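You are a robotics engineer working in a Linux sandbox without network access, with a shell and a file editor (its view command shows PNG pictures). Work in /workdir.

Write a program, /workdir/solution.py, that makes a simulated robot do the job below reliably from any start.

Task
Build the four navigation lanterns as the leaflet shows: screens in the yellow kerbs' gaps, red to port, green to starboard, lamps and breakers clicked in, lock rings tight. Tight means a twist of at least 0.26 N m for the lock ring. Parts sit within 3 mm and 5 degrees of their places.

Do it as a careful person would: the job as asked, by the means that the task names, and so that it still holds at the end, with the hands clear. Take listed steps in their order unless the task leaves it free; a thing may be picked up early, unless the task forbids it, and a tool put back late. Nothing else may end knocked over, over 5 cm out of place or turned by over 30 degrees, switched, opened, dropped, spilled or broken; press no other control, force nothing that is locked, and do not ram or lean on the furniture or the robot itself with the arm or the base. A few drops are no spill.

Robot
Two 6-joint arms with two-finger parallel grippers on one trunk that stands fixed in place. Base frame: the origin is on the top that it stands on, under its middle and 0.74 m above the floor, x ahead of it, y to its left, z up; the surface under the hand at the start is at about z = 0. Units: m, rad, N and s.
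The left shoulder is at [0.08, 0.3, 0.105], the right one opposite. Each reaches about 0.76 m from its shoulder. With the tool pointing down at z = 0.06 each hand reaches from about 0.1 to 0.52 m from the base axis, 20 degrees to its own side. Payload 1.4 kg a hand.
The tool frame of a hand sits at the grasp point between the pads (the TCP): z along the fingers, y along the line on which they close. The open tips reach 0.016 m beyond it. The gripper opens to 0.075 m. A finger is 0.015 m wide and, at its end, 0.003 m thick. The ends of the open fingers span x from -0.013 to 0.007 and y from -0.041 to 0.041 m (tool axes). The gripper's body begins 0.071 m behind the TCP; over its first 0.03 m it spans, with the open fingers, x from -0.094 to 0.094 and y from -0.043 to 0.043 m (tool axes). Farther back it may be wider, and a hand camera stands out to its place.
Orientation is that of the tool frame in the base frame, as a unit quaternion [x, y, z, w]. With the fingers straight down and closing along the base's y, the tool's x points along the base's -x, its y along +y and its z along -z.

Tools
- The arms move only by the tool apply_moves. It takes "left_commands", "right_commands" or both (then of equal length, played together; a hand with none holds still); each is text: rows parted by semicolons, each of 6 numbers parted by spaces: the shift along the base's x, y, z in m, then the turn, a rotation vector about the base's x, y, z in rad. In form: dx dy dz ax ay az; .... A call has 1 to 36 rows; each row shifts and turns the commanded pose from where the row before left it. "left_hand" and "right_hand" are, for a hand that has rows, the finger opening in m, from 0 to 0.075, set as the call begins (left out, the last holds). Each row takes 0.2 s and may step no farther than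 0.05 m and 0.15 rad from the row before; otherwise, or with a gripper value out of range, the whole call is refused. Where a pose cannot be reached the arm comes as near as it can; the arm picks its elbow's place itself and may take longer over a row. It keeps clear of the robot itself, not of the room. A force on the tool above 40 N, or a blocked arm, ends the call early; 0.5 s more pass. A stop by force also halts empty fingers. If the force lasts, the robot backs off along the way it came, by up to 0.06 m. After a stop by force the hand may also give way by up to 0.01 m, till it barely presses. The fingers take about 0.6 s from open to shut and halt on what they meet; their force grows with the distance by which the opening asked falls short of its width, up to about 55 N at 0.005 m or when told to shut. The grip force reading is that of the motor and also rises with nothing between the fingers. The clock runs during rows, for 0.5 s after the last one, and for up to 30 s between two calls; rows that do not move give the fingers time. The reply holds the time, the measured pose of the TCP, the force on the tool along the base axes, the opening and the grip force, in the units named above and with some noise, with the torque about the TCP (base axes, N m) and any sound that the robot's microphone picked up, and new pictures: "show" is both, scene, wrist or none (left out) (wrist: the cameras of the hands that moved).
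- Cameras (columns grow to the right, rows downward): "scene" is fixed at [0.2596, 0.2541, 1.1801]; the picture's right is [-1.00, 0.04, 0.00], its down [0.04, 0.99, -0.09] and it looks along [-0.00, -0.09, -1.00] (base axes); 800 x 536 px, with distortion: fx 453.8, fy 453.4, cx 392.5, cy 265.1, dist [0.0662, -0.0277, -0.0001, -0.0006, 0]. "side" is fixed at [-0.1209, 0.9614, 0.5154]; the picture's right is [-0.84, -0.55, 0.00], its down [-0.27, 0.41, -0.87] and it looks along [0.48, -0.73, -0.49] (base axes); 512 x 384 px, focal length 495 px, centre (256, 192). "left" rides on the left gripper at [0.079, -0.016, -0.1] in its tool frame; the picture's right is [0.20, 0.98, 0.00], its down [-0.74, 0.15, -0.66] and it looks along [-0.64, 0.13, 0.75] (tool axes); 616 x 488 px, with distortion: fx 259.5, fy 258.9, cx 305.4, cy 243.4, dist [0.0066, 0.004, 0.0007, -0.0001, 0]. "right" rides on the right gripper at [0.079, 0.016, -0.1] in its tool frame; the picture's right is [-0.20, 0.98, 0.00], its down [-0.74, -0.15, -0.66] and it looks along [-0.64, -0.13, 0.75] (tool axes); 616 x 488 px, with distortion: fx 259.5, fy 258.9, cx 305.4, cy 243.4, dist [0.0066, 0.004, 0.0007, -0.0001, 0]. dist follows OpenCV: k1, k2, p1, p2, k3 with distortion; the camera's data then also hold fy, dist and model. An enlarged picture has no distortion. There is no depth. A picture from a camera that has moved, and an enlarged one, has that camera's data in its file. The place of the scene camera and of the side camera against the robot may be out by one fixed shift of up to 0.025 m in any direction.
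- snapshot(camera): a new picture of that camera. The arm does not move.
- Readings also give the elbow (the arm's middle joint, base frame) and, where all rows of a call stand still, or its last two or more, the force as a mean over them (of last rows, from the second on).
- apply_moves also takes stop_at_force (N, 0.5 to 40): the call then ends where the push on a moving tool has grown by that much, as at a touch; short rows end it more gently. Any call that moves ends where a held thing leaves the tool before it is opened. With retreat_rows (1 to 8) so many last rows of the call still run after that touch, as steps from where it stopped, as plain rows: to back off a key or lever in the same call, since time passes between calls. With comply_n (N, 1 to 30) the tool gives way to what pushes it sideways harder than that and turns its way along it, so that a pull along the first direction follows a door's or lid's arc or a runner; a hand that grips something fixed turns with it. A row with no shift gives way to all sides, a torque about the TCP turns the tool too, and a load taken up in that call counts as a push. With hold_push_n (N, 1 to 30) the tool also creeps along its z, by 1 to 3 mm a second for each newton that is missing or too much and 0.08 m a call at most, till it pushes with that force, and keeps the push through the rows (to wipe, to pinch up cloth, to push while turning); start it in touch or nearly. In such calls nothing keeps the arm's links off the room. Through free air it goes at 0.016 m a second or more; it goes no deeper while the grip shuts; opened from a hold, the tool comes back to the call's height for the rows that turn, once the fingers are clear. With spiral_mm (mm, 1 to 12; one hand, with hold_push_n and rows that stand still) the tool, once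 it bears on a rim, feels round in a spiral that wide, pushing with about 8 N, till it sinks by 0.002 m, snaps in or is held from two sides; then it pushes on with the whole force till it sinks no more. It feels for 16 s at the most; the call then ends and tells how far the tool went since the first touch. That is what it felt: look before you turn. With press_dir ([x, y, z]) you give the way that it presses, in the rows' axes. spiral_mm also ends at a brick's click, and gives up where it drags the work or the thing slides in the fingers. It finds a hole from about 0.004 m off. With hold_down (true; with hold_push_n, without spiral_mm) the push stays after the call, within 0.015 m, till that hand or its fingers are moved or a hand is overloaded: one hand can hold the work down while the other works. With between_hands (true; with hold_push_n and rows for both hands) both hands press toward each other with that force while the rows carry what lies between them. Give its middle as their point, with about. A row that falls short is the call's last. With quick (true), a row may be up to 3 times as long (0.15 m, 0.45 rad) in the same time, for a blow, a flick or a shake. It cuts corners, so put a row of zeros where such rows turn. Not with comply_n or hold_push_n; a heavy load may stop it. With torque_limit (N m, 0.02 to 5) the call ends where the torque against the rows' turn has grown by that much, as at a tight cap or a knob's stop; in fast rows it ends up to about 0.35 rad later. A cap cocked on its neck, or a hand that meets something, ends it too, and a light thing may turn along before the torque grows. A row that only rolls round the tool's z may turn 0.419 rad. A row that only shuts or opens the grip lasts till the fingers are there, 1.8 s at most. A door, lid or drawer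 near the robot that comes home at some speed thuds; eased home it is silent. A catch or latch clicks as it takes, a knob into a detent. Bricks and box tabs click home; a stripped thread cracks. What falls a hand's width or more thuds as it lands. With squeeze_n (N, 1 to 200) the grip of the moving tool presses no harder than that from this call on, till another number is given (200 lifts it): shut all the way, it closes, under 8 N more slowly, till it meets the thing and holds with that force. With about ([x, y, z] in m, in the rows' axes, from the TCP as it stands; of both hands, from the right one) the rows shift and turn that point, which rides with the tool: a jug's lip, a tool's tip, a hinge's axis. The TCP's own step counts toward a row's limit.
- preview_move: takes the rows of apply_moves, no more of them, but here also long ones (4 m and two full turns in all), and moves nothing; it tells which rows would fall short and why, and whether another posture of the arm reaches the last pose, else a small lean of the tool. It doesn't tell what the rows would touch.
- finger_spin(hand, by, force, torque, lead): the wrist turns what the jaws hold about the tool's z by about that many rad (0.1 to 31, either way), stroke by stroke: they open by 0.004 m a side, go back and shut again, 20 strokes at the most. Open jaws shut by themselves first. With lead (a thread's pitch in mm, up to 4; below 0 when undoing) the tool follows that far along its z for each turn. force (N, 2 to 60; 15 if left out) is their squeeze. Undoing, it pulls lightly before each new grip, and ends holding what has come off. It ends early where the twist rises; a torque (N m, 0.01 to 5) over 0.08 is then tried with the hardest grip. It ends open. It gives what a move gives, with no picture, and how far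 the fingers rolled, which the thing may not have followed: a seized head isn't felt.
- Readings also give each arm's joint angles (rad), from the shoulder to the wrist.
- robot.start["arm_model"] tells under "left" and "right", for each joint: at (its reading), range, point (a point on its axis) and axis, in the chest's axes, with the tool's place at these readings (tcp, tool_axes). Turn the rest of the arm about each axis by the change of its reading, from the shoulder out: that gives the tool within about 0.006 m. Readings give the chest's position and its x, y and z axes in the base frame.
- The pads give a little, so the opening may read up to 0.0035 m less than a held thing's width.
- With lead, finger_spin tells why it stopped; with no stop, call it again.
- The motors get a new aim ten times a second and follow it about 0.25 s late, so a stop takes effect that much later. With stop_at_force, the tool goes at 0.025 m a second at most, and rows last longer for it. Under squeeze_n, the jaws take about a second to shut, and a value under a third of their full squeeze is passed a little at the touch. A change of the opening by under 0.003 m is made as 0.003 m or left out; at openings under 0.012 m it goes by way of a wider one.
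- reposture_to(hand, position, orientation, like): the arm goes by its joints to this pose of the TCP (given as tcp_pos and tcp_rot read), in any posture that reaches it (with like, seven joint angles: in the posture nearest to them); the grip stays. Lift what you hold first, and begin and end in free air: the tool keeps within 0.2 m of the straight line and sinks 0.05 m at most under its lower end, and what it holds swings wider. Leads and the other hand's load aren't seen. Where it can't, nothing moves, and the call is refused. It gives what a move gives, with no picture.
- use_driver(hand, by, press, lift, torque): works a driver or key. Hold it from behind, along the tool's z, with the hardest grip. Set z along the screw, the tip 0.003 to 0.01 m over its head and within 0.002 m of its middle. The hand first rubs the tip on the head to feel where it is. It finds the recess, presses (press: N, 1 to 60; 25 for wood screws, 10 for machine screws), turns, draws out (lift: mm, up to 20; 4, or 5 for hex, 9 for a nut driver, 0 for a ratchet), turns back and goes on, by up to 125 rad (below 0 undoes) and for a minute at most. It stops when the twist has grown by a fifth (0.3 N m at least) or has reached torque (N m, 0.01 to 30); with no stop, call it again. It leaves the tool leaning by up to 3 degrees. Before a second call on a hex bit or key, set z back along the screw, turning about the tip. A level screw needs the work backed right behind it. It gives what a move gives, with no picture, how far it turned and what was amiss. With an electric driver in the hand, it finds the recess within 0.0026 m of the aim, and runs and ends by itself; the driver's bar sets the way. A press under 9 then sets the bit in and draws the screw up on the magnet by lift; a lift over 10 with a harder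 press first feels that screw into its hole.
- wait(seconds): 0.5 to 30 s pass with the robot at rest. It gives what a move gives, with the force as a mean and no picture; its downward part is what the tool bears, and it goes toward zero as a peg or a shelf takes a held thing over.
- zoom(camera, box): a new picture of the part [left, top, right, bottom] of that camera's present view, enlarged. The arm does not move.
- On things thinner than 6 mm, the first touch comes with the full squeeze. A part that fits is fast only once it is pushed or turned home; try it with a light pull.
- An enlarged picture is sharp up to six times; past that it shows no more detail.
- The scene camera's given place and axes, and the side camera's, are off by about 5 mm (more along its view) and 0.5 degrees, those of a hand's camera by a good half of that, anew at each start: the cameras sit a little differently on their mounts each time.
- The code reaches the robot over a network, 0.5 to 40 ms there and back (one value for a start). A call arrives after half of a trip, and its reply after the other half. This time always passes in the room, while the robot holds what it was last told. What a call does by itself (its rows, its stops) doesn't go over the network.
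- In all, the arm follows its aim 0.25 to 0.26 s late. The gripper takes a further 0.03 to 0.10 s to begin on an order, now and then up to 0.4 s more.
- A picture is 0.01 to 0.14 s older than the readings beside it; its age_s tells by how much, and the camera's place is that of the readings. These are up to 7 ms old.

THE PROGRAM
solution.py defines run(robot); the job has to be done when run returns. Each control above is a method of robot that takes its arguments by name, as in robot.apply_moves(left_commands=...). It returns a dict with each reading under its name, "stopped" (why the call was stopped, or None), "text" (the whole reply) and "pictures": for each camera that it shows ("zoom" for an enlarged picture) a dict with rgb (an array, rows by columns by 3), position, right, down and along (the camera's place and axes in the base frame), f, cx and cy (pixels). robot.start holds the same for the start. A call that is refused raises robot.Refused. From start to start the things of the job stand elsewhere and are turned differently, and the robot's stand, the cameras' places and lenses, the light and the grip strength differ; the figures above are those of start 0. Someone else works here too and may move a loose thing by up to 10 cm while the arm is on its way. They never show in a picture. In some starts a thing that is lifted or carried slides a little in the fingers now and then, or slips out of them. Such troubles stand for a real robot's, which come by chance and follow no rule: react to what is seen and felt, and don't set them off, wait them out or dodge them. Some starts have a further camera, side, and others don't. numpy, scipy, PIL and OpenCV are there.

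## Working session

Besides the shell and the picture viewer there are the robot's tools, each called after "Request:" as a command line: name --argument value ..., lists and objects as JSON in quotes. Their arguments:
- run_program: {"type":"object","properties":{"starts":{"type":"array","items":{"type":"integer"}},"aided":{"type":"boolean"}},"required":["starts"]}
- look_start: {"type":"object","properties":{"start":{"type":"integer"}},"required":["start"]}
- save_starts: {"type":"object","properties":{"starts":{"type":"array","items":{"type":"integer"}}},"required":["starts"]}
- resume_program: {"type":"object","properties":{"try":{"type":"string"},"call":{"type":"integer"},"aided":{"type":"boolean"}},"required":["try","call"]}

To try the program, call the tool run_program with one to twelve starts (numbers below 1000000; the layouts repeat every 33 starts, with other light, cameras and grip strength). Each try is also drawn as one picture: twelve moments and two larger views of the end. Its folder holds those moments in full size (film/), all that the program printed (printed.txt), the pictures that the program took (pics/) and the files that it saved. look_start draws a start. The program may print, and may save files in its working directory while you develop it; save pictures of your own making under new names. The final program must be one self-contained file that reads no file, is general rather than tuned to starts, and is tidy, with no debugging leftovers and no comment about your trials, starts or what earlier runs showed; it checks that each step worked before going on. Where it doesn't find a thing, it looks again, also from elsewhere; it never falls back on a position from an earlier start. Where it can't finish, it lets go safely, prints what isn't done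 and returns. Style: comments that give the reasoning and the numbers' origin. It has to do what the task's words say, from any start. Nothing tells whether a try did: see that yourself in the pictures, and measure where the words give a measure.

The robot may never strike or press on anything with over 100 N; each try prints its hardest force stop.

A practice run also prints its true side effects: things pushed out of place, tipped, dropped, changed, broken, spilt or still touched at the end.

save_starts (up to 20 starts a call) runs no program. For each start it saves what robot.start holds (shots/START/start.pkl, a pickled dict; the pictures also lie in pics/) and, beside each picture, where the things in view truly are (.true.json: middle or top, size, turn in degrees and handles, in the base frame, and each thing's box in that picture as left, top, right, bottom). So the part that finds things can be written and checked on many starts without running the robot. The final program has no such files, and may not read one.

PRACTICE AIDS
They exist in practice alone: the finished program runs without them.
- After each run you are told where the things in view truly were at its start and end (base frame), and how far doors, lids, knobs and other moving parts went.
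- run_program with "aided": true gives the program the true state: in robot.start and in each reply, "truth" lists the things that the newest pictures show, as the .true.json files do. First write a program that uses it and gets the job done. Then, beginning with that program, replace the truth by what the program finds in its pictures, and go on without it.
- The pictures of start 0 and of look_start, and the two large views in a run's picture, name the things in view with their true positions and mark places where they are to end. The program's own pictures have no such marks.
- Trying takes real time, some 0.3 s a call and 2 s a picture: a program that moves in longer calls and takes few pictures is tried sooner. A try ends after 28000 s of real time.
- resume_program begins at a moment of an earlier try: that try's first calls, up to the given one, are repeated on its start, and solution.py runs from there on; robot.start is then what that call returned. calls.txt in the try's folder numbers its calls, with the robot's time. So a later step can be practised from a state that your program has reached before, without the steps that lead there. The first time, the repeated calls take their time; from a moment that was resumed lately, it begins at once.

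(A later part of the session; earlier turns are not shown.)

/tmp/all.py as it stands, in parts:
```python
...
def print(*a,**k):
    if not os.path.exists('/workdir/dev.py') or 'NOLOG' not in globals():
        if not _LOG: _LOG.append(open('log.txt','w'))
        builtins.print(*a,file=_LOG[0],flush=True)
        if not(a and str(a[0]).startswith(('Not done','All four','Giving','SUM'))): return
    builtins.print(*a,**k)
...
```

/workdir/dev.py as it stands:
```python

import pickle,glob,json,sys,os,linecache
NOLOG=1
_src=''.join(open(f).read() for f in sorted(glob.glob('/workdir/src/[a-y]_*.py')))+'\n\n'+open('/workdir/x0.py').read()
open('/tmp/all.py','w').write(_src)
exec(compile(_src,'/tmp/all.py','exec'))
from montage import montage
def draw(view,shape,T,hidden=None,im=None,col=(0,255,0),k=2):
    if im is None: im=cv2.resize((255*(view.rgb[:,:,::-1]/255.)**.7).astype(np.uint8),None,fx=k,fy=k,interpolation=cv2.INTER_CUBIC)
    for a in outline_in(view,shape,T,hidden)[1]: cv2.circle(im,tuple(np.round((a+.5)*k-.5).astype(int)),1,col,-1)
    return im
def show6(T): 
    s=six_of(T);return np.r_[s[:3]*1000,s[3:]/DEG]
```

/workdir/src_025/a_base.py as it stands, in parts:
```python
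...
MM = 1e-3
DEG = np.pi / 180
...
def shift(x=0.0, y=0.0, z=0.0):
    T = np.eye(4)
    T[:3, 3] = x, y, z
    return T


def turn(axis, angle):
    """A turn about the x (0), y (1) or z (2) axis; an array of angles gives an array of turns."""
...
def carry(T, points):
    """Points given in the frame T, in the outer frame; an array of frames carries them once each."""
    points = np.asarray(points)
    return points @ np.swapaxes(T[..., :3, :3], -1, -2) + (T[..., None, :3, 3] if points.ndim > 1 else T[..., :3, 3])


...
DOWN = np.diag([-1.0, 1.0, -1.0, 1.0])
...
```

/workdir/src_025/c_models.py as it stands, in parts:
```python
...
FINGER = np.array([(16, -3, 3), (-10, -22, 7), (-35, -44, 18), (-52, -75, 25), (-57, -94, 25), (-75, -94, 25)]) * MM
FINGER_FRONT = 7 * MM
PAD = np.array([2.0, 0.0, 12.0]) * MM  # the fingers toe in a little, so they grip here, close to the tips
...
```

```bash
cd /workdir && sed -n 240,275p runs/025_start89/log.txt | cut -c1-200; ls runs/025_start89 | head -30; cat montage.py; sed -n 528,540p runs/025_start89/calls.txt | cut -c1-400; cat src/d_arm.py
```

```text
   at grip [-4.1  2.6 10.1  1.1  2.2 -0.7]
starboard wide screen: the fingers came down on something at the black wide screen
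   survey #108 c634 scene 20 20 []
== starboard wide screen t=1184 cpu=360
   black wide screen 0.92 [156.8 350.8  18.0] [('L', 35, 35, 7, 2.0, 26.0, 176, 502), ('L', 0, 0, 34, 0.0, 8.4, 355, 110)]
   locate #109 c637 0.88 153 [-0.1 -0.8 -1.3 -0.1 -0.1 10.2] 
   at grip [-5.3 -3.5 10.2 -1.4  1.7 -0.4]
starboard wide screen: the fingers came down on something at the black wide screen
   survey #110 c656 scene 20 20 []
== starboard wide screen t=1224 cpu=384
   black wide screen 0.91 [151.3 346.5  18.0] [('L', 40, 40, 7, 2.0, 37.4, 128, 67), ('L', 6, 6, 34, 0.0, 7.6, 355, 110)]
   locate #111 c659 0.95 156 [ 1.0 -2.3 -1.5 -0.3 -0.2  2.4] 
   at grip [-2.5 -8.1 11.7 -3.1  0.9  0.3]
starboard wide screen: the fingers came down on something at the black wide screen
   survey #112 c677 scene 20 20 []
== starboard wide screen t=1265 cpu=412
   black wide screen 0.90 [149.3 337.3  18.0] [('L', 20, 20, 7, 2.0, 23.5, 131, 73), ('L', 0, 0, 34, 0.0, 7.7, 355, 110)]
   locate #113 c680 0.9 171 [ 1.0 -1.8 -1.6 -0.2 -0.3  3.0] 
   at grip [ 0.0 -0.4  7.2 -0.5 -0.0  0.2]
starboard wide screen: the fingers came down on something at the black wide screen
   survey #114 c698 scene 20 20 []
== port lens t=1309 cpu=439
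   red lens 0.93 [ 488.6 -100.0   25.0] [('L', 35, 35, 42, 0.0, 15.4, 355, 380)]
   locate #115 c703 0.95 297 [-0.2  1.6 -1.8  0.2 -0.1 -0.0] 
   at grip [-1.0 -0.2  1.2  0.2 -0.0 -0.2]
   gripped 41.4 of 42.0 16.1
   hold #116 c711 0.94 265 [-0.5  0.5 -0.7 -0.2  0.1 -0.1] 
   sight #117 c713 0.85 132 [ 0.3 -0.3 -0.3  0.0  0.0 -0.0] 
   over [ 0.5 -0.0  0.6  0.2  0.1  0.2]
   down 31.0 [-0.9 -1.4 30.2 -0.1  0.1 -0.3]
   down 0.4 [ 0.2 -0.3  1.7  0.1 -0.0  0.2]
   down -3.0 [ 1.0 -0.1  0.9  0.1 -0.4 -0.0]
   sight #118 c724 0.83 132 [ 0.1  0.1  0.5 -0.1  0.0 -0.0] 
   hold #119 c725 0.95 264 [-0.1  0.0  0.1  0.0  0.1 -0.0] 
   in seat [ 2.0  0.3  0.5  0.3 -0.3 -0.0]
   seated #120 c729 0.94 303 [ 2.1  1.0  0.2  0.2 -0.4 -0.0] [0.74, 0.94, 0.94]
calls.txt
film
film.png
fit001_tips.jpg
fit007_tips.jpg
fit013_tips.jpg
fit019_tips.jpg
fit025_survey.jpg
fit026_survey.jpg
fit027_survey.jpg
fit028_survey.jpg
fit029_survey.jpg
fit030_identify.jpg
fit031_survey.jpg
fit032.pkl
fit032_locate.jpg
fit033.pkl
fit033_hold.jpg
fit034.pkl
fit034_locate.jpg
fit035.pkl
fit035_hold.jpg
fit036.pkl
fit036_locate.jpg
fit037.pkl
fit037_hold.jpg
fit040.pkl
fit040_hold.jpg
fit041.pkl
fit041_seated.jpg
import sys, numpy as np, cv2
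def montage(files, out, cols, scale=1.0, label=True):
    ims=[cv2.imread(f) if isinstance(f,str) else f for f in files]
    h=max(i.shape[0] for i in ims); w=max(i.shape[1] for i in ims)
    rows=(len(ims)+cols-1)//cols
    M=np.zeros((rows*h,cols*w,3),np.uint8)
    for k,i in enumerate(ims):
        i=i.copy()
        if label and isinstance(files[k],str): cv2.putText(i,files[k][-28:],(5,16),0,0.55,(0,255,255),1)
        M[k//cols*h:k//cols*h+i.shape[0],k%cols*w:k%cols*w+i.shape[1]]=i
    if scale!=1: M=cv2.resize(M,None,fx=scale,fy=scale,interpolation=cv2.INTER_AREA if scale<1 else cv2.INTER_CUBIC)
    cv2.imwrite(out,M)
if __name__=='__main__':
    montage(sys.argv[4:],sys.argv[1],int(sys.argv[2]),float(sys.argv[3]))
528 876.3 s apply_moves
529 878.0 s apply_moves
530 878.1 s zoom
531 878.2 s snapshot
532 883.8 s apply_moves
533 883.9 s preview_move
534 889.2 s apply_moves
535 889.2 s zoom
536 889.3 s preview_move
537 891.4 s apply_moves
538 893.5 s apply_moves
539 895.0 s apply_moves
540 896.4 s apply_moves

# ---------------------------------------------------------------------------------------------------- the arms

class Rig:
    """The robot and its latest readings."""

    def __init__(self, robot):
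        self.robot, self.readings = robot, dict(robot.start)
        self.snapped = False  # whether the microphone has heard a part click home

    def call(self, control, **arguments):
        reply = getattr(self.robot, control)(**arguments)
        self.readings.update(reply)
        self.snapped |= any(line.startswith('heard') and 'snap' in line for line in reply['text'].splitlines())
        if DEBUG: heard(reply)
        return reply

    def picture(self, camera, box=None):
        if box is None:
            return View(self.call('snapshot', camera=camera)['pictures'][camera], camera)
        return View(self.call('zoom', camera=camera, box=[int(round(edge)) for edge in box])['pictures']['zoom'], camera)


def zoom_box(view, points, least):
    """A box of the picture's own proportions round some points, at least 1/`least` of the picture wide."""
    pixels = view.project(points)
    low, high = pixels.min(axis=0), pixels.max(axis=0)
    size = view.size * np.clip(((high - low) / view.size).max() * 1.25, 1 / least, 1)
    corner = np.clip((low + high - size) / 2, 0, view.size - size)
    return np.r_[corner, corner + size]


FOLDED = np.array([-0.7, 2.3, 0.9, 0, 0])  # all joints but the first: the fingers 0.21 m out and 0.14 m up
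UNFOLDED = np.array([0.25, 1.45, 1.15, 0, 0])  # 0.33 m out and as high, with the elbow ahead of the foot
JOINT_STIFFNESS = np.array([80, 80, 80, 40, 40, 15])  # N m/rad, from the motors' torques against their lags


class Arm:
    """One arm with a model of how its readings err. Poses handed in and out are true poses in the world."""

    # The model: joint offsets, sag (rad a metre of lever), the foot's pose, the camera's pose about the fingertips.
    OFFSETS, SAG, STAND, CAMERA = slice(0, 6), slice(6, 12), slice(12, 18), slice(18, 24)
    USUAL = np.r_[np.zeros(6), 0, 0.04, 0.03, 0.15, 0.15, 0, np.zeros(12)]
    SPREAD = np.r_[np.array([1, 1.5, 1.5, 3, 2, 2]) * DEG, 1e-4, 0.02, 0.03, 0.06, 0.06, 1e-4,
                   [15 * MM] * 3, 0.4 * DEG, 0.4 * DEG, 1 * DEG, [0.3 * MM] * 3, [0.4 * DEG] * 3]
    TIPS = shift(z=0.016)
    ROW_SHIFT, ROW_TURN = 0.045, 0.14  # a little under what one row may step
    MOST_LAG = 9 * MM  # friction doesn't hold the tool back farther than this; something else does

    def __init__(self, rig, side):
        self.rig, self.side, self.other = rig, side, None
        self.errors = self.USUAL.copy()
        self.sightings = []  # read joint angles, and the camera's true pose at them
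        self.rest = np.zeros(6)  # what the latest sighting adds to the model, till the arm travels on
        self.take_reading()
        self.aim = self.reading  # the commanded pose
        self.lead = np.zeros(6)  # how far the joints' aims have to lie beyond their goals, against friction
        self.opening = FULLY_OPEN
        self.held = None  # a Hold
        self.parked = self.turned_out(0.4)
        self.shunned = []  # tool poses that the robot refused, or at which a grip failed
        self.whole_view = View(rig.readings['pictures'][side], side)
        self.given_mount = inv(shift(*FOOT[side]) @ self.aim) @ self.whole_view.pose
        self.mount = self.given_mount

    def turned_out(self, angle, posture=FOLDED):
        return np.r_[angle * np.sign(FOOT[self.side][1]), posture]

    def read(self, name):
        return self.rig.readings[f'{self.side}_{name}']

    def take_reading(self):
        """Notes the tool's pose from the arm's foot, as the motors tell it."""
        self.reading = shift(*(self.read('tcp_pos') - FOOT[self.side]))
        self.reading[:3, :3] = Rotation.from_quat(self.read('tcp_rot')).as_matrix()

    def joints(self):
        return inverse(self.reading)

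    def stand(self, errors=None):
        return shift(*FOOT[self.side]) @ pose_of((self.errors if errors is None else errors)[self.STAND])

    def tool_at(self, q, errors=None):
        errors = self.errors if errors is None else errors
        return self.stand(errors) @ forward(q + errors[self.OFFSETS] + errors[self.SAG] * sag_levers(q))

    def camera_in_tool(self, errors=None):
        errors = self.errors if errors is None else errors
        return self.TIPS @ pose_of(errors[self.CAMERA]) @ inv(self.TIPS) @ self.mount

    def tool(self):
        return stepped(self.tool_at(self.joints()), self.rest)

    def joints_for(self, T):
        """The readings at which the tool truly has the pose T; NaN if the arm is too short."""
        true = inverse(inv(self.stand()) @ stepped(T, -self.rest))
        q = true - self.errors[self.OFFSETS]
        for _ in range(2):
            q = true - self.errors[self.OFFSETS] - self.errors[self.SAG] * sag_levers(q)
        return q

    # ---- looking

    def look(self, points=None, most=4.0):
        """A picture from the hand: the whole view, or up to `most` times enlarged round some points."""
        box = None
        if points is not None:
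            self.whole_view.pose = self.tool() @ self.camera_in_tool()
            box = zoom_box(self.whole_view, points, most)
        view = self.rig.picture(self.side, box)
        self.reading = shift(*-FOOT[self.side]) @ view.pose @ inv(self.given_mount)  # the arm may have crept on
        view.joints = self.joints()
        view.opening = self.read('gripper_width')
        self.place_view(view)
        return view

    def place_view(self, view):
        view.tool = stepped(self.tool_at(view.joints), self.rest)
        view.pose = view.tool @ self.camera_in_tool()

    def cover_hand(self, view, with_load=True):
        for piece in finger_pieces(view.opening):
            view.cover(carry(view.tool, piece), 3)
        if self.held and with_load:
            view.cover(carry(view.tool @ self.held.pose, self.held.shape.hull), 5)

    def cover_body(self, view, q):
        """Marks the arm in some posture, and its foot plate; the hand's own camera sees none of it but the lower end."""
        foot, own = self.stand(), view.camera == self.side
        joints, radii = [foot[:3, 3], *carry(foot, link_points(q))], np.array([40, 48, 62, 58, 62]) * MM
        view.cover_balls(carry(foot, Block(72, 200, 0, 20).hull()), 0.01)
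        for k in range(2 if own else 4):
            view.cover_balls(joints[k:k + 2], radii[k:k + 2])
        if not own:
            balls = HAND_BALLS[self.side]
            hand = carry(self.tool_at(q), balls[:, :3] + balls[:, 4:] * [0, self.opening, 0])
            view.cover_balls([*hand[:-4], *joints[-1] + 0.04 * np.r_[np.eye(3), -np.eye(3)]], 0.022)
            view.cover_balls(hand[-4:], 0.03)
            view.cover_balls([joints[-1], carry(foot, wrist_motor(q))], 0.035)

    def find_fingertips(self, views):
        """Corrects the camera's place on the hand from pictures of the open fingers."""
        tips = OpenFingertips()
        for view in views:
            view.pose = self.given_mount
        fits = [fit_pose(views, tips, slid(view, np.eye(4), best_shift(view, tips, np.eye(4), 9 * MM)[1], PAD, False),
                         self.TIPS, [5 * MM] * 3 + [0.2 * DEG] * 3, np.array([3, 2, 1, 0.5, 0.5]) * MM, expected=np.eye(4))
                for view in views]
        fit = max(fits, key=lambda fit: fit.support)
        if DEBUG: note('tips', views[-1], tips, fit, np.eye(4), frame=self.TIPS, keep=len(views) in (1, 4))
        if fit.support > 0.55:  # one finger alone, which does not tell how far away it is, gives 0.5 at the most
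            self.mount = inv(fit.pose) @ self.given_mount
        return fit.support > 0.55

    def learn(self, view, camera):
        """Refits the model with the camera's true pose at a picture."""
        self.sightings.append((view.joints, camera))
        ahead = shift(z=0.15)  # the bar is about this far from the camera; there the fits are good to 0.4 mm
        scale = np.r_[[0.4 * MM] * 3, [0.2 * DEG] * 3]

        def misfit(x):
            errors = self.USUAL + x * self.SPREAD
            eye = self.camera_in_tool(errors) @ ahead
            return np.concatenate([step_between(self.tool_at(q, errors) @ eye, seen @ ahead) / scale
                                   for q, seen in self.sightings] + [x])

        x = least_squares(misfit, (self.errors - self.USUAL) / self.SPREAD, loss='soft_l1', f_scale=2, max_nfev=8).x
        self.errors = self.USUAL + x * self.SPREAD
        self.take_sighting(view, camera)

    def take_sighting(self, view, camera):
        self.rest = step_between(self.tool_at(view.joints), camera @ inv(self.camera_in_tool()))
        self.place_view(view)

    # ---- moving

    def commands(self, rows):
        return {f'{self.side}_commands': ';'.join(' '.join(f'{value:.6f}' for value in row) for row in rows)}

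    def may_swing(self, goals):
        """Whether the robot, which keeps clear of itself by its own rules, would go through these postures."""
        path = joint_path([inverse(self.aim), *goals], 0.06)
        poses = forward(path[np.linspace(0, len(path) - 1, min(len(path), 37)).round().astype(int)])
        rows = [step_between(A, B) for A, B in zip(poses, poses[1:])]
        try:
            return 'fall short' not in self.rig.robot.preview_move(**self.commands(rows))['text']
        except self.rig.robot.Refused:
            return False

    def send(self, postures, pause=0, opening=None, **options):
        """Commands a path of postures, then `pause` rows at rest."""
        postures, rows = np.reshape(postures, (-1, 6)), []
        if np.isnan(postures).any():
            raise NoWay(f'the {self.side} arm does not reach that far')
        for aim in forward(np.clip(postures, JOINT_LOW - 0.015, JOINT_HIGH + 0.015)):
            step = step_between(self.aim, aim)
            count = 1 + int(max(np.linalg.norm(step[:3]) / self.ROW_SHIFT, np.linalg.norm(step[3:]) / self.ROW_TURN))
            rows += [step / count] * count
            self.aim = aim
        rows += [np.zeros(6)] * pause
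        if opening is not None:
            self.opening = options[f'{self.side}_hand'] = float(np.clip(opening, 0, FULLY_OPEN))
        for first in range(0, len(rows), 36):
            reply = self.rig.call('apply_moves', **self.commands(rows[first:first + 36]), **options)
            self.take_reading()
            if reply['stopped'] or 'out of reach' in reply['text']:
                self.aim, self.lead = self.reading, np.zeros(6)
                raise Stopped(f'the {self.side} arm stopped: {reply["stopped"] or "out of reach"}')

    def track_aim(self):
        """Corrects what is taken for the commanded pose by the reading of an arm at rest in free air.

        Rows are steps, and the robot drops what it can't reach of one. Friction accounts for a lag of up to 5 mm and
        0.7 degrees and averages out; the rest shows that the command has gone astray. Gives whether there is any.
        """
        lag, usual = step_between(self.aim, self.reading), np.repeat([5 * MM, 0.7 * DEG], 3)
        astray = lag - np.clip(lag, -usual, usual)
        if DEBUG and astray.any(): print('   lag', self.side, s6(lag))
        self.aim = stepped(self.aim, 0.2 * lag + 0.8 * astray)
        return bool((np.abs(astray) > usual / 2).any())

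    def follow(self, poses, **options):
        """One row, or more if it is far, to each pose."""
        self.send(self.joints_for(np.reshape(poses, (-1, 4, 4))) + self.lead, **options)

    def swing(self, goals, **options):
        """Goes straight in the joints' space through some sets of joint angles."""
        self.rest, self.lead = np.zeros(6), np.zeros(6)
        self.send(joint_path([inverse(self.aim), *goals], 0.13)[1:], pause=1, **options)
        if self.track_aim():
            self.send(goals[-1], pause=1)

    def learn_lag(self, q, share):
        self.lead = np.clip(self.lead + share * (q - self.joints()), -2.5 * DEG, 2.5 * DEG)

    def settle(self, T, tolerance, tries=4, **options):
        """Brings the tool to T in spite of friction and play, by always creeping up to it from the same side.

        That side is above, so the pitch joints lag just as they will on the way down from here.
        """
        q = self.joints_for(T)
        run_up = 2 * (q - self.joints_for(raised(T, -2.5 * MM))) + np.array([0.6, 0, 0, 0, 0.7, 1.0]) * DEG
        if not self.lead.any():  # friction holds a joint back by 0.2 degrees
            self.lead = -0.2 * DEG * np.clip(np.nan_to_num(run_up) / (0.5 * DEG), -1, 1)
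        for _ in range(tries):
            self.send([q + self.lead + share * run_up for share in (1, 1, 0.7, 0.45, 0.25, 0.1, 0, 0)], **options)
            miss = step_between(self.tool(), T)
            if np.hypot(*miss[:2]) < tolerance and abs(miss[2]) < 2 * tolerance:
                break
            self.learn_lag(q, 0.8)

    def glide(self, start, end):
        """Goes straight down, and learns from where it arrives how the joints lag. Gives the height that is left."""
        self.follow(line_between(start, end, 6 * MM), pause=1)
        left = self.height_over(end)
        if left < self.MOST_LAG:
            self.learn_lag(self.joints_for(end), 0.9)
        return left

    def descend(self, T, rise, **options):
        """Settles over T and goes straight down to it. Gives the height that is left."""
        over, near = raised(T, rise), raised(T, 12 * MM)
        self.follow(line_between(self.tool(), over, 0.02)[:-1], pause=0)
        self.settle(over, 1.5 * MM, tries=3, **options)
        if self.glide(over, near) < self.MOST_LAG:
            self.follow(line_between(near, T, 4 * MM), pause=1)
        return self.height_over(T)

    def lift(self, height):
        """Goes straight up, as far as the arm can; the joints' lag changes sides, which costs about 6 mm."""
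        top = raised(self.tool(), height + 6 * MM)
        for _ in range(2):
            way = [T for T in line_between(self.tool(), top, 0.01) if slack_of(self.joints_for(T)) > -0.01]
            self.follow(way, pause=1)
            if not way or self.height_over(way[-1]) > -12 * MM or not self.track_aim():
                break

    def height_over(self, T):
        return self.tool()[2, 3] - T[2, 3]

    def push(self, poses, forces):
        """Pushes with one force (N, a vector) after another from some poses: each joint is aimed off by its share."""
        q = self.joints_for(np.array(poses))
        levers = (forward(q[..., None, :] + 1e-5 * np.eye(6)) - forward(q)[..., None, :, :])[..., :3, 3] / 1e-5
        self.send(q + self.lead + (levers * np.array(forces)[:, None]).sum(axis=-1) / JOINT_STIFFNESS)

    def still_holds(self):
        """Whether the part is still between the fingers; if not, it is forgotten."""
        if self.held and self.read('gripper_width') < 0.6 * self.held.width:
            self.held = None
        return self.held is not None

    def set_fingers(self, opening, squeeze=None):
        options = {} if squeeze is None else {'squeeze_n': squeeze}
        self.send([], pause=3, opening=opening, **options)
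        return self.read('gripper_width')
```

```bash
cd /workdir && ls runs/025_start89/pics | sed -n 1,3p; ls runs/025_start89/pics | wc -l; python montage.py tmp/m.jpg 4 0.6 runs/025_start89/fit099_locate.jpg runs/025_start89/fit101_locate.jpg runs/025_start89/fit103_locate.jpg runs/025_start89/fit105_locate.jpg; cat src/c_models.py
```

```text
000_left.json
000_left.png
000_right.json
784

# ------------------------------------------------------------------------------------------- the bar and its parts
# Sizes in mm, measured with these same edge fits from many sides. The bar's frame lies on the bench midway between
# the lanterns: x points away from the labels, y toward port.

BOARD_TOP, FOOT_TOP, NECK_TOP, COLLAR_TOP, HOLDER_TOP = 18 * MM, 25.7 * MM, 35.8 * MM, 41.2 * MM, 29.9 * MM
BOARD = (-89 * MM, 39 * MM, -184 * MM, 184 * MM)
STATION_Y = np.array([135, 45, -45, -135]) * MM  # port, masthead, stern, starboard
HOLDER_X = -56 * MM
# Each yellow kerb's middle and half width; a screen stands opposite, with 4 degrees of play at either end.
KERBS = np.array([(56.25, 52.1), (0, 108.2), (180, 63.2), (-56.25, 52.1)]) * DEG

LAMP = Shape(Tube(0, 7.5, 0, 16.4, rims='b'), Tube(0, 8.95, 16.4, 40.9), Tube(0, 7.9, 40.9, 42, rims='t'))
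WIDE_SCREEN, MEDIUM_SCREEN, NARROW_SCREEN = (Shape(Tube(12.9, 16.85, 0, 36, half)) for half in (123.7, 112.5, 67.5))
LENS = Shape(Tube(0, 24.1, 0, 2.6), Tube(0, 21, 2.6, 47.9, rims='t'), Tube(0, 19, 47.9, 50, rims='t'))
RING = Shape(Tube(26.2, 28.85, 0, 11, rims='b'), Tube(21.8, 28.85, 11, 14.2, rims='t'))
BREAKER = Shape(Block(2, 15, 0, 9.1), Block(8, 20, 8.3, 33.7, rounding=0.55))


class Bar:
    """The bar's edges, each with the colour step from outside to inside, and the parts that stand on it."""

    PALE, YELLOW, BLACK = np.array([0, 0.6, 0.8]), np.array([0.45, 0.35, -0.82]), np.array([-0.9, 0.1, 0.4])
    BRIGHT, BROWN = np.full(3, 0.577), np.array([0, -0.8, -0.6])
    ANY, FAR, NEAR = 0, 1, -1  # a top rim is an outline only on its far side, a bottom rim on its near side

    def __init__(self):
        edges = [(rectangle(*BOARD, BOARD_TOP, 8 * MM), self.BROWN, self.FAR)]
        for y, (middle, half) in zip(STATION_Y, KERBS):
            holder = (HOLDER_X - 9 * MM, HOLDER_X + 9 * MM, -15 * MM, 15 * MM)
            kerb = (middle - half, middle + half)
            for (P, T), step, side in (
                    (rectangle(-85.5 * MM, -70.4 * MM, -42 * MM, 42 * MM, BOARD_TOP, 3.5 * MM), self.PALE, self.ANY),
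                    (arc(29.9 * MM, BOARD_TOP, 4 * MM), self.PALE, self.NEAR),
                    (arc(29.9 * MM, FOOT_TOP, 4 * MM), self.PALE, self.FAR),
                    (arc(24.5 * MM, NECK_TOP, 5 * MM), self.BRIGHT, self.ANY),
                    (arc(8.25 * MM, COLLAR_TOP, 2.5 * MM), -self.BRIGHT, self.ANY),
                    (arc(12 * MM, COLLAR_TOP, 2.5 * MM, *kerb), -self.YELLOW, self.ANY),
                    (arc(17 * MM, COLLAR_TOP, 2.5 * MM, *kerb), self.YELLOW, self.FAR),
                    (rectangle(*holder, HOLDER_TOP, 3 * MM), self.BLACK, self.FAR),
                    (rectangle(*holder, BOARD_TOP, 3 * MM), self.BLACK, self.NEAR)):
                edges.append(((P + [0, y, 0], T), step, side))
        self.points, self.tangents = joined([edge for edge, _, _ in edges])
        self.steps = np.concatenate([np.tile(step, (len(edge[0]), 1)) for edge, step, _ in edges])
        self.sides = np.concatenate([np.full(len(edge[0]), side) for edge, _, side in edges])
        self.lantern = Shape(Tube(0, 29.9, 0, FOOT_TOP / MM), Tube(0, 24.5, 0, NECK_TOP / MM),
                             Tube(8.25, 12, 0, COLLAR_TOP / MM))
        self.holder = Block(18, 30, 0, HOLDER_TOP / MM)

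    def contains(self, P, margin):
        """Whether points lie in a lantern's base or a breaker's holder."""
        nearest = STATION_Y[np.clip(np.round((STATION_Y[0] - P[..., 1]) / 0.09), 0, 3).astype(int)]
        Q = P - nearest[..., None] * [0, 1, 0]
        return self.lantern.contains(Q, margin) | self.holder.contains(Q - [HOLDER_X, 0, 0], margin)

    def wires(self, eye):
        outward = np.c_[self.tangents[:, 1], -self.tangents[:, 0], np.zeros(len(self.points))]
        facing = (outward * unit(eye - self.points)).sum(axis=1)
        seen = (self.sides == self.ANY) | (self.sides * facing < -0.05)
        seen[seen] = ~self.contains(sight_lines(self.points[seen], eye, 0.04), -0.5 * MM).any(axis=1)
        return self.points[seen], self.tangents[seen], self.steps[seen]


# ---------------------------------------------------------------------------------------------------- the hand
# In the tool's frame. A finger is a wedge: its front edge runs straight at x = 7 mm, its tip is a 10 mm flat at
# z = 16 mm, and its back slopes up to the slide. Rows: z, x of the back, thickness (mm).

FINGER = np.array([(16, -3, 3), (-10, -22, 7), (-35, -44, 18), (-52, -75, 25), (-57, -94, 25), (-75, -94, 25)]) * MM
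FINGER_FRONT = 7 * MM
PAD = np.array([2.0, 0.0, 12.0]) * MM  # the fingers toe in a little, so they grip here, close to the tips
FULLY_OPEN = 0.075
SLIDE = np.array(list(itertools.product((-0.094, 0.01), (-0.043, 0.043), (-0.09, -0.062))))
CAMERA_CUBE = np.array([0.088, 0.02, -0.109])  # of the right hand; the left one's is mirrored


def finger_pieces(opening):
    """The fingers and the slide as convex pieces, each given by its corners."""
    pieces = [SLIDE]
    for side, k in itertools.product((-1, 1), range(len(FINGER) - 1)):
        pieces.append(np.array([(x, side * (opening / 2 + y), z) for z, back, thick in FINGER[k:k + 2]
                                for x, y in ((FINGER_FRONT, 0), (FINGER_FRONT, thick), (back, 0), (back, thick / 2))]))
    return pieces


def in_fingers(P, opening, margin):
    """Whether points (tool frame) lie in a finger."""
    z, out = P[..., 2], np.abs(P[..., 1]) - opening / 2
    back, thick = (np.interp(-z, -FINGER[:, 0], FINGER[:, k]) for k in (1, 2))
    return ((z < FINGER[0, 0] + margin) & (P[..., 0] < FINGER_FRONT + margin) & (P[..., 0] > back - margin)
            & (out > -margin) & (out < thick + margin))


def hand_balls(side):
    """Balls that outline the shut hand: x, y, z, radius, and how far each moves in y as the opening grows."""
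    balls = []
    for z in np.array([16, 8, 0, -10, -22, -35, -45, -57]) * MM:
        back, thick = (np.interp(-z, -FINGER[:, 0], FINGER[:, k]) for k in (1, 2))
        for sign, x in itertools.product((-1, 1), np.linspace(back, FINGER_FRONT, 2 + int(-back / 0.02))):
            balls += [(x, 0, z, 0, sign / 2), (x, sign * thick, z, 0, sign / 2)]
    balls += [(x, y, -0.07, 0.01, 0) for x in np.linspace(-0.086, 0.002, 5) for y in (-0.035, -0.012, 0.012, 0.035)]
    balls += [(-0.044, 0, -0.11, 0.038, 0), (*WRIST_IN_TOOL, 0.05, 0)]
    camera = CAMERA_CUBE * [1, -1 if side == 'left' else 1, 1]
    balls += [(*camera * [share, share, 1], 0.008, 0) for share in (0.2, 0.45, 0.7)]
    balls = np.array(balls + [(*camera, 0.017, 0)])
    balls[:, 3] += 0.03 * np.linalg.norm(balls[:, :3] - PAD, axis=1)  # the outline is less sure far from the pads
    return balls


HAND_BALLS = {side: hand_balls(side) for side in FOOT}


class OpenFingertips:
    """The outline of the fully open fingers' ends, dark against whatever lies behind them."""

    def __init__(self):
        outline = np.array([(7, 51.9, -28), (7, 44.3, -10), (7, 40.3, 15.6), (7, 37.5, 16), (-3, 37.5, 15.2),
                            (-16, 38.6, -2)]) * MM
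        one = joined([segment(a, b, (0.3 if i == 2 else 1.5) * MM)
                      for i, (a, b) in enumerate(zip(outline, outline[1:]))])
        self.points, self.tangents = joined([one, (one[0] * [1, -1, 1], one[1] * [-1, 1, -1])])

    def wires(self, eye):
        return self.points, self.tangents, np.tile(-Bar.BRIGHT, (len(self.points), 1))
```

View /workdir/tmp/m.jpg

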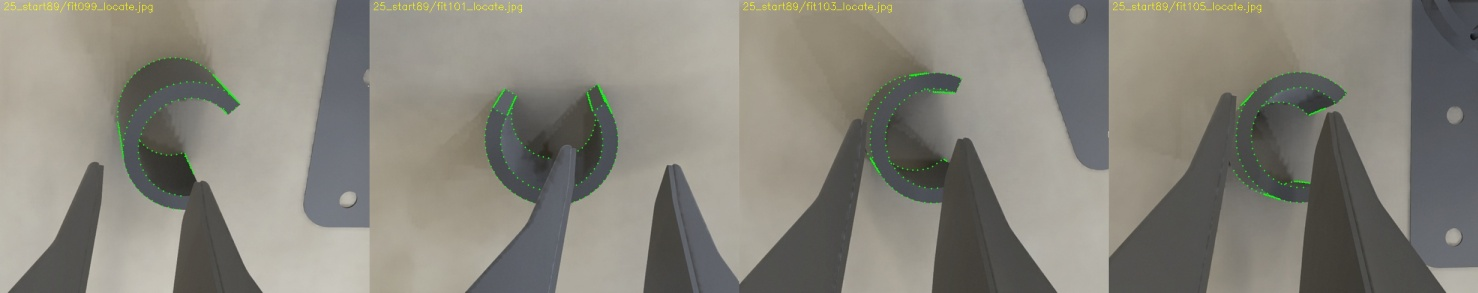

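```bash
cd /workdir && grep -h -A3 -E "screen .*\[\('[LR]', [0-9]+, [0-9]+, 7, " runs/02[0-5]_*/log.txt | cut -c1-170 | head -60; sed -n 536,545p runs/025_start89/calls.txt; ls runs/025_start89/film runs/025_start89/pics | grep -E "^(53|54)" ; ls runs/025_start89/film
```

```text
   blue narrow screen 0.86 [369.8 773.7  18.0] [('L', 35, 35, 7, 2.0, 12.5, 354, 633), ('L', 14, 14, 31, 0.0, 8.3, 337, 301)]
   locate #77 c377 1.0 115 [-0.0 -1.8 -1.4 -0.3 -0.0 -5.8] 
   at grip [-0.0 -1.2 -0.4 -0.2 -0.0 -0.3]
   gripped 6.1 of 7.0 20.8
--
   blue narrow screen 0.84 [171.6 314.3  18.0] [('L', 10, 10, 7, 2.0, 11.6, 368, 356), ('L', 6, 6, 31, 0.0, 7.6, 340, 111)]
   lag left [ 2.2  1.0  0.8  0.1  0.1 -0.7]
   locate #82 c380 0.97 155 [-0.5 -0.1 -0.2  0.0 -0.3  4.1] 
   at grip [ 1.1  0.0  0.7 -0.1 -0.0 -0.2]
--
   grey medium screen 0.85 [629.0 402.7  18.0] [('L', 40, 40, 7, 2.0, 13.3, 371, 313), ('L', 6, 6, 34, 0.0, 7.4, 382, 114)]
   locate #87 c450 0.9 175 [-1.3  0.5 -0.7 -0.0 -0.0  3.1] 
   at grip [ 1.9  0.5 20.0  0.1 -0.5  0.1]
stern medium screen: the fingers came down on something at the grey medium screen
--
   grey medium screen 0.85 [629.0 402.7  18.0] [('L', 40, 40, 7, 2.0, 13.4, 371, 313), ('L', 6, 6, 34, 0.0, 7.4, 382, 114)]
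   locate #97 c511 0.99 165 [-0.7  0.1 -0.6 -0.1 -0.1  2.6] 
   at grip [ 2.3  0.2  4.0  0.2 -0.6 -0.1]
   gripped 7.3 of 7.0 30.7
--
   blue narrow screen 0.77 [-59.7  75.2  18.0] [('L', 5, 5, 7, 2.0, 11.8, 203, 44), ('R', 0, 0, 31, 0.0, 7.5, 385, -136)]
   locate #62 c311 0.99 131 [-0.1 -1.8  0.3 -0.2  0.1 -2.2] 
   at grip [-0.6  1.7  0.4  0.1  0.0 -0.3]
   gripped 6.2 of 7.0 18.7
--
   blue narrow screen 0.89 [172.8 304.7  18.0] [('L', 0, 0, 7, 2.0, 11.3, 368, 339), ('L', 6, 6, 31, 0.0, 7.6, 340, 100)]
   locate #73 c390 0.99 153 [ 0.2 -0.1 -0.1  0.1 -0.3  3.5] 
   at grip [ 0.5  0.4  0.5 -0.0 -0.1 -0.3]
   gripped 5.1 of 7.0 16.4
--
   grey medium screen 0.91 [624.9 412.5  18.0] [('L', 40, 40, 7, 2.0, 13.5, 304, 302), ('L', 6, 6, 34, 0.0, 7.4, 378, 124)]
   locate #83 c446 0.95 186 [-0.7  1.6 -0.4  0.0 -0.1  3.1] 
   at grip [-0.1 -0.5  4.3  0.0 -0.2 -0.2]
   gripped 7.3 of 7.0 31.0
--
   blue narrow screen 0.82 [488.2 703.2  18.0] [('L', 40, 40, 7, 2.0, 13.0, 401, 511), ('L', 0, 0, 31, 0.0, 7.6, 335, 285)]
   lag left [ 2.1 -2.2  0.8  0.0  0.1 -0.8]
   locate #75 c386 0.94 149 [-2.1  2.1 -0.6 -0.2 -0.0 -5.0] 
   at grip [0.2 0.2 0.3 0.2 0.2 0.1]
--
   black wide screen 0.89 [145.8 351.2  18.0] [('L', 15, 15, 7, 2.0, 12.1, 176, 31), ('L', 0, 0, 34, 0.0, 7.2, 336, 105)]
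   locate #97 c486 0.89 193 [-0.7 -2.4 -0.6 -0.2 -0.2  2.7] 
   at grip [ 0.6 -0.1  5.5 -0.3 -0.2 -0.2]
starboard wide screen: the fingers came down on something at the black wide screen
--
   black wide screen 0.88 [145.8 351.2  18.0] [('L', 20, 20, 7, 2.0, 13.4, 167, 31), ('L', 0, 0, 34, 0.0, 7.2, 336, 105)]
   locate #99 c504 0.9 214 [-1.4 -1.2 -0.6  0.0  0.1  2.3] 
   at grip [ 0.1  0.5  6.1  0.2  0.1 -0.1]
starboard wide screen: the fingers came down on something at the black wide screen
--
   black wide screen 0.90 [145.8 351.2  18.0] [('L', 35, 35, 7, 2.0, 13.3, 96, 88), ('L', 0, 0, 34, 0.0, 7.4, 336, 105)]
   locate #101 c522 0.93 177 [-0.4 -2.4 -0.3 -0.1 -0.1  2.7] 
   at grip [-2.4 -5.5 10.2 -2.0  0.9  0.1]
starboard wide screen: the fingers came down on something at the black wide screen
--
   black wide screen 0.85 [142.7 344.7  18.0] [('L', 35, 35, 7, 2.0, 18.0, 92, 95), ('L', 0, 0, 34, 0.0, 7.7, 336, 105)]
   locate #103 c540 0.89 163 [-0.6 -2.5 -0.4 -0.1 -0.2  3.5] 
   at grip [-3.3 -2.6  9.9 -1.1  1.5 -0.2]
starboard wide screen: the fingers came down on something at the black wide screen
--
536 889.3 s preview_move
537 891.4 s apply_moves
538 893.5 s apply_moves
539 895.0 s apply_moves
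540 896.4 s apply_moves
541 898.5 s apply_moves
542 900.2 s apply_moves
543 900.2 s preview_move
544 903.5 s apply_moves
545 903.6 s zoom
537_scene.json
537_scene.png
541_zoom.json
541_zoom.png
00_0s.png
01_114s.png
02_285s.png
03_571s.png
04_755s.png
05_1023s.png
06_1192s.png
07_1275s.png
08_1416s.png
09_1643s.png
10_1960s.png
11_2162s.png
```

```bash
cd /workdir && cat src/a_base.py | sed -n 1,140p; grep -n "def arc" -A12 src/b_vision.py
```

```text
"""Builds the four navigation lanterns in the leaflet's order: lamps, screens, lenses, lock rings, breakers.

The arms' readings are some millimetres and degrees off, and the fits leave under a millimetre of play. So every
pose comes from fitting a wire model to the edges in a picture: the scene camera finds the bar and the parts,
views of the bar calibrate each arm, and before each fit the hand's camera sees the held part and its seat together.

Poses are 4 x 4 matrices, in metres. The world frame is the base frame as the scene camera sees it, with z = 0 on
the bench.
"""
import itertools

import cv2
import numpy as np
from scipy.optimize import least_squares
from scipy.spatial.transform import Rotation

MM = 1e-3
DEG = np.pi / 180
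UP = np.array([0.0, 0.0, 1.0])


class Trouble(Exception):
    """A step did not work; the caller may look again and repeat it."""


class NoWay(Trouble):
    """A move was not begun."""


class Stopped(Trouble):
    """A move ended early."""


# ------------------------------------------------------------------------------------------------------- poses

def shift(x=0.0, y=0.0, z=0.0):
    T = np.eye(4)
    T[:3, 3] = x, y, z
    return T


def turn(axis, angle):
    """A turn about the x (0), y (1) or z (2) axis; an array of angles gives an array of turns."""
    T = np.zeros(np.shape(angle) + (4, 4))
    i, j = (axis + 1) % 3, (axis + 2) % 3
    T[..., axis, axis] = T[..., 3, 3] = 1
    T[..., i, i] = T[..., j, j] = np.cos(angle)
    T[..., j, i] = np.sin(angle)
    T[..., i, j] = -T[..., j, i]
    return T


def pose_of(six):
    """The pose with a shift six[:3] and a rotation vector six[3:]."""
    T = shift(*six[:3])
    T[:3, :3] = cv2.Rodrigues(np.array(six[3:], float))[0]
    return T


def six_of(T):
    return np.r_[T[:3, 3], Rotation.from_matrix(T[:3, :3]).as_rotvec()]


def inv(T):
    return np.linalg.inv(T)


def carry(T, points):
    """Points given in the frame T, in the outer frame; an array of frames carries them once each."""
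    points = np.asarray(points)
    return points @ np.swapaxes(T[..., :3, :3], -1, -2) + (T[..., None, :3, 3] if points.ndim > 1 else T[..., :3, 3])


def step_between(A, B):
    """Shift and rotation vector, along the outer axes, that take pose A to pose B."""
    return np.r_[B[:3, 3] - A[:3, 3], Rotation.from_matrix(B[:3, :3] @ A[:3, :3].T).as_rotvec()]


def stepped(T, six):
    S = pose_of(np.r_[0, 0, 0, six[3:]]) @ T
    S[..., :3, 3] = T[..., :3, 3] + six[:3]
    return S


def raised(T, height):
    return shift(z=height) @ T


def line_between(A, B, pace):
    """Poses from A (left out) to B, `pace` metres apart; a turn counts by its arc 0.15 m from the axis."""
    step = step_between(A, B)
    count = 1 + int(max(np.linalg.norm(step[:3]), 0.15 * np.linalg.norm(step[3:])) / pace)
    return [stepped(A, step * (k + 1) / count) for k in range(count)]


def unit(v):
    return v / np.maximum(np.linalg.norm(v, axis=-1, keepdims=True), 1e-12)


def wrap(angle):
    return (angle + np.pi) % (2 * np.pi) - np.pi


def heading_of(v):
    return np.arctan2(v[..., 1], v[..., 0])


def lean_of(T):
    """The angle between a pose's z axis and the vertical."""
    return np.arccos(np.clip(T[..., 2, 2], -1, 1))


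# -------------------------------------------------------------------------------------------------- kinematics
# Both arms are the same chain (lengths and limits from robot.start["arm_model"]): yaw, three parallel pitch
# joints, a sideways tilt and a roll. The TCP lies 44 mm beside the roll axis. All functions also take arrays.

FOOT = {'left': np.array([0.06, 0.3, 0.0]), 'right': np.array([0.06, -0.3, 0.0])}
SHOULDER_OUT, SHOULDER_UP = 0.02, 0.105
UPPER_ARM, FOREARM, FOREARM_BEND, WRIST_LINK = 0.264, np.hypot(0.245, 0.06), np.arctan2(0.06, 0.245), 0.074
WRIST_IN_TOOL = np.array([-0.044, 0.0, -0.1662])
JOINT_LOW = np.array([-2.583, -1.536, 0.035, -1.536, -1.536, -2.059]) + 0.033  # the joints stop short of their ranges
JOINT_HIGH = np.array([2.583, 2.059, 3.054, 1.536, 1.536, 2.059]) - 0.033
DOWN = np.diag([-1.0, 1.0, -1.0, 1.0])


def pitch_of(q):
    return q[..., 1:4].sum(axis=-1) - np.pi


def link_points(q):
    """Shoulder, elbow, wrist pitch joint and wrist centre, from the arm's foot."""
    upper, fore, pitch = q[..., 1], q[..., 1] + q[..., 2] - np.pi / 2 - FOREARM_BEND, pitch_of(q)
    out = np.stack([SHOULDER_OUT + 0 * upper, UPPER_ARM * np.sin(upper), FOREARM * np.cos(fore),
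                    -WRIST_LINK * np.sin(pitch)], axis=-1).cumsum(axis=-1)
    up = np.stack([SHOULDER_UP + 0 * upper, UPPER_ARM * np.cos(upper), -FOREARM * np.sin(fore),
                   -WRIST_LINK * np.cos(pitch)], axis=-1).cumsum(axis=-1)
    return np.stack([out * np.cos(q[..., :1]), out * np.sin(q[..., :1]), up], axis=-1)


def wrist_motor(q):
11:def arc(radius, z, spacing, first=0.0, last=2 * np.pi):
12-    count = max(3, int(radius * (last - first) / spacing))
13-    a = first + (last - first) * (np.arange(count) + 0.5) / count
14-    return np.c_[radius * np.cos(a), radius * np.sin(a), np.full(count, z)], np.c_[-np.sin(a), np.cos(a), 0 * a]
15-
16-
17-def rectangle(x0, x1, y0, y1, z, spacing):
18-    corners = [(x0, y0, z), (x1, y0, z), (x1, y1, z), (x0, y1, z)]
19-    return joined([segment(corners[i], corners[(i + 1) % 4], spacing) for i in range(4)])
20-
21-
22-def joined(edges):
23-    return tuple(np.concatenate(column) for column in zip(*edges))
```

```bash
cd /workdir && cat > t68.py <<'EOF'
from dev import *
back=np.c_[FINGER[:3,1],np.zeros(3),FINGER[:3,0]];front=back*[0,1,1]+[FINGER_FRONT,0,0]
poly=np.r_[back[::-1],front];pts=np.concatenate([np.linspace(a,b,60) for a,b in zip(poly,poly[1:])])
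for lean in range(-55,56,5):
    P=carry(turn(1,-lean*DEG)@DOWN@shift(*-PAD),pts)/MM
    print(lean,'low %.1f'%P[:,2].min(),[ (h,np.round([P[P[:,2]<36-h,0].min(),P[P[:,2]<36-h,0].max()],1)) for h in(31,33,34.5)])
EOF
python t68.py
```

```text
-55 low -10.7 [(31, array([-6.1, 64.9])), (33, array([-6.1, 64.9])), (34.5, array([-5.9, 64.9]))]
-50 low -6.4 [(31, array([-6.3, 65.6])), (33, array([-6.3, 65.6])), (34.5, array([-6.3, 65.6]))]
-45 low -6.4 [(31, array([-6.4, 65.8])), (33, array([-6.4, 65.8])), (34.5, array([-6.4, 65.8]))]
-40 low -6.3 [(31, array([-6.4, 56.0])), (33, array([-6.4, 42.6])), (34.5, array([-6.4, 32.5]))]
-35 low -6.1 [(31, array([-6.4, 35.0])), (33, array([-6.4, 28.1])), (34.5, array([-6.4, 24.0]))]
-30 low -6.0 [(31, array([-6.3, 26.8])), (33, array([-6.3, 22.3])), (34.5, array([-6.3, 18.8]))]
-25 low -5.7 [(31, array([-6.2, 22.0])), (33, array([-6.2, 18.6])), (34.5, array([-6.2, 15.7]))]
-20 low -5.5 [(31, array([-6.1, 18.7])), (33, array([-6.1, 15.6])), (34.5, array([-6.1, 13.3]))]
-15 low -5.2 [(31, array([-5.9, 16.1])), (33, array([-5.9, 13.6])), (34.5, array([-5.9, 11.9]))]
-10 low -4.8 [(31, array([-5.6, 14.1])), (33, array([-5.6, 12.1])), (34.5, array([-5.6, 10.5]))]
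-5 low -4.4 [(31, array([-5.3, 12.5])), (33, array([-5.3, 11.1])), (34.5, array([-5.3,  9.7]))]
0 low -4.0 [(31, array([-5.0, 11.4])), (33, array([-5.0,  9.8])), (34.5, array([-5.0,  8.9]))]
5 low -4.4 [(31, array([-5.4, 10.4])), (33, array([-5.2,  9.3])), (34.5, array([-5.1,  8.2]))]
10 low -4.8 [(31, array([-5.9,  9.5])), (33, array([-5.5,  8.5])), (34.5, array([-5.3,  7.8]))]
15 low -5.2 [(31, array([-6.4,  8.6])), (33, array([-6.0,  7.8])), (34.5, array([-5.5,  7.2]))]
20 low -5.5 [(31, array([-7.1,  8.0])), (33, array([-6.3,  7.4])), (34.5, array([-5.7,  7.0]))]
25 low -5.7 [(31, array([-7.7,  7.5])), (33, array([-6.8,  7.1])), (34.5, array([-6.2,  6.8]))]
30 low -6.0 [(31, array([-8.5,  6.9])), (33, array([-7.4,  6.7])), (34.5, array([-6.5,  6.6]))]
35 low -6.1 [(31, array([-9.4,  6.5])), (33, array([-8.1,  6.5])), (34.5, array([-7.1,  6.4]))]
40 low -6.3 [(31, array([-10.6,   6.4])), (33, array([-8.9,  6.4])), (34.5, array([-7.8,  6.4]))]
45 low -6.4 [(31, array([-11.9,   6.4])), (33, array([-10.1,   6.4])), (34.5, array([-8.5,  6.4]))]
50 low -6.4 [(31, array([-13.7,   6.3])), (33, array([-11.3,   6.3])), (34.5, array([-9.3,  6.3]))]
55 low -6.4 [(31, array([-15.8,   6.1])), (33, array([-12.9,   6.1])), (34.5, array([-10.8,   5.9]))]
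```

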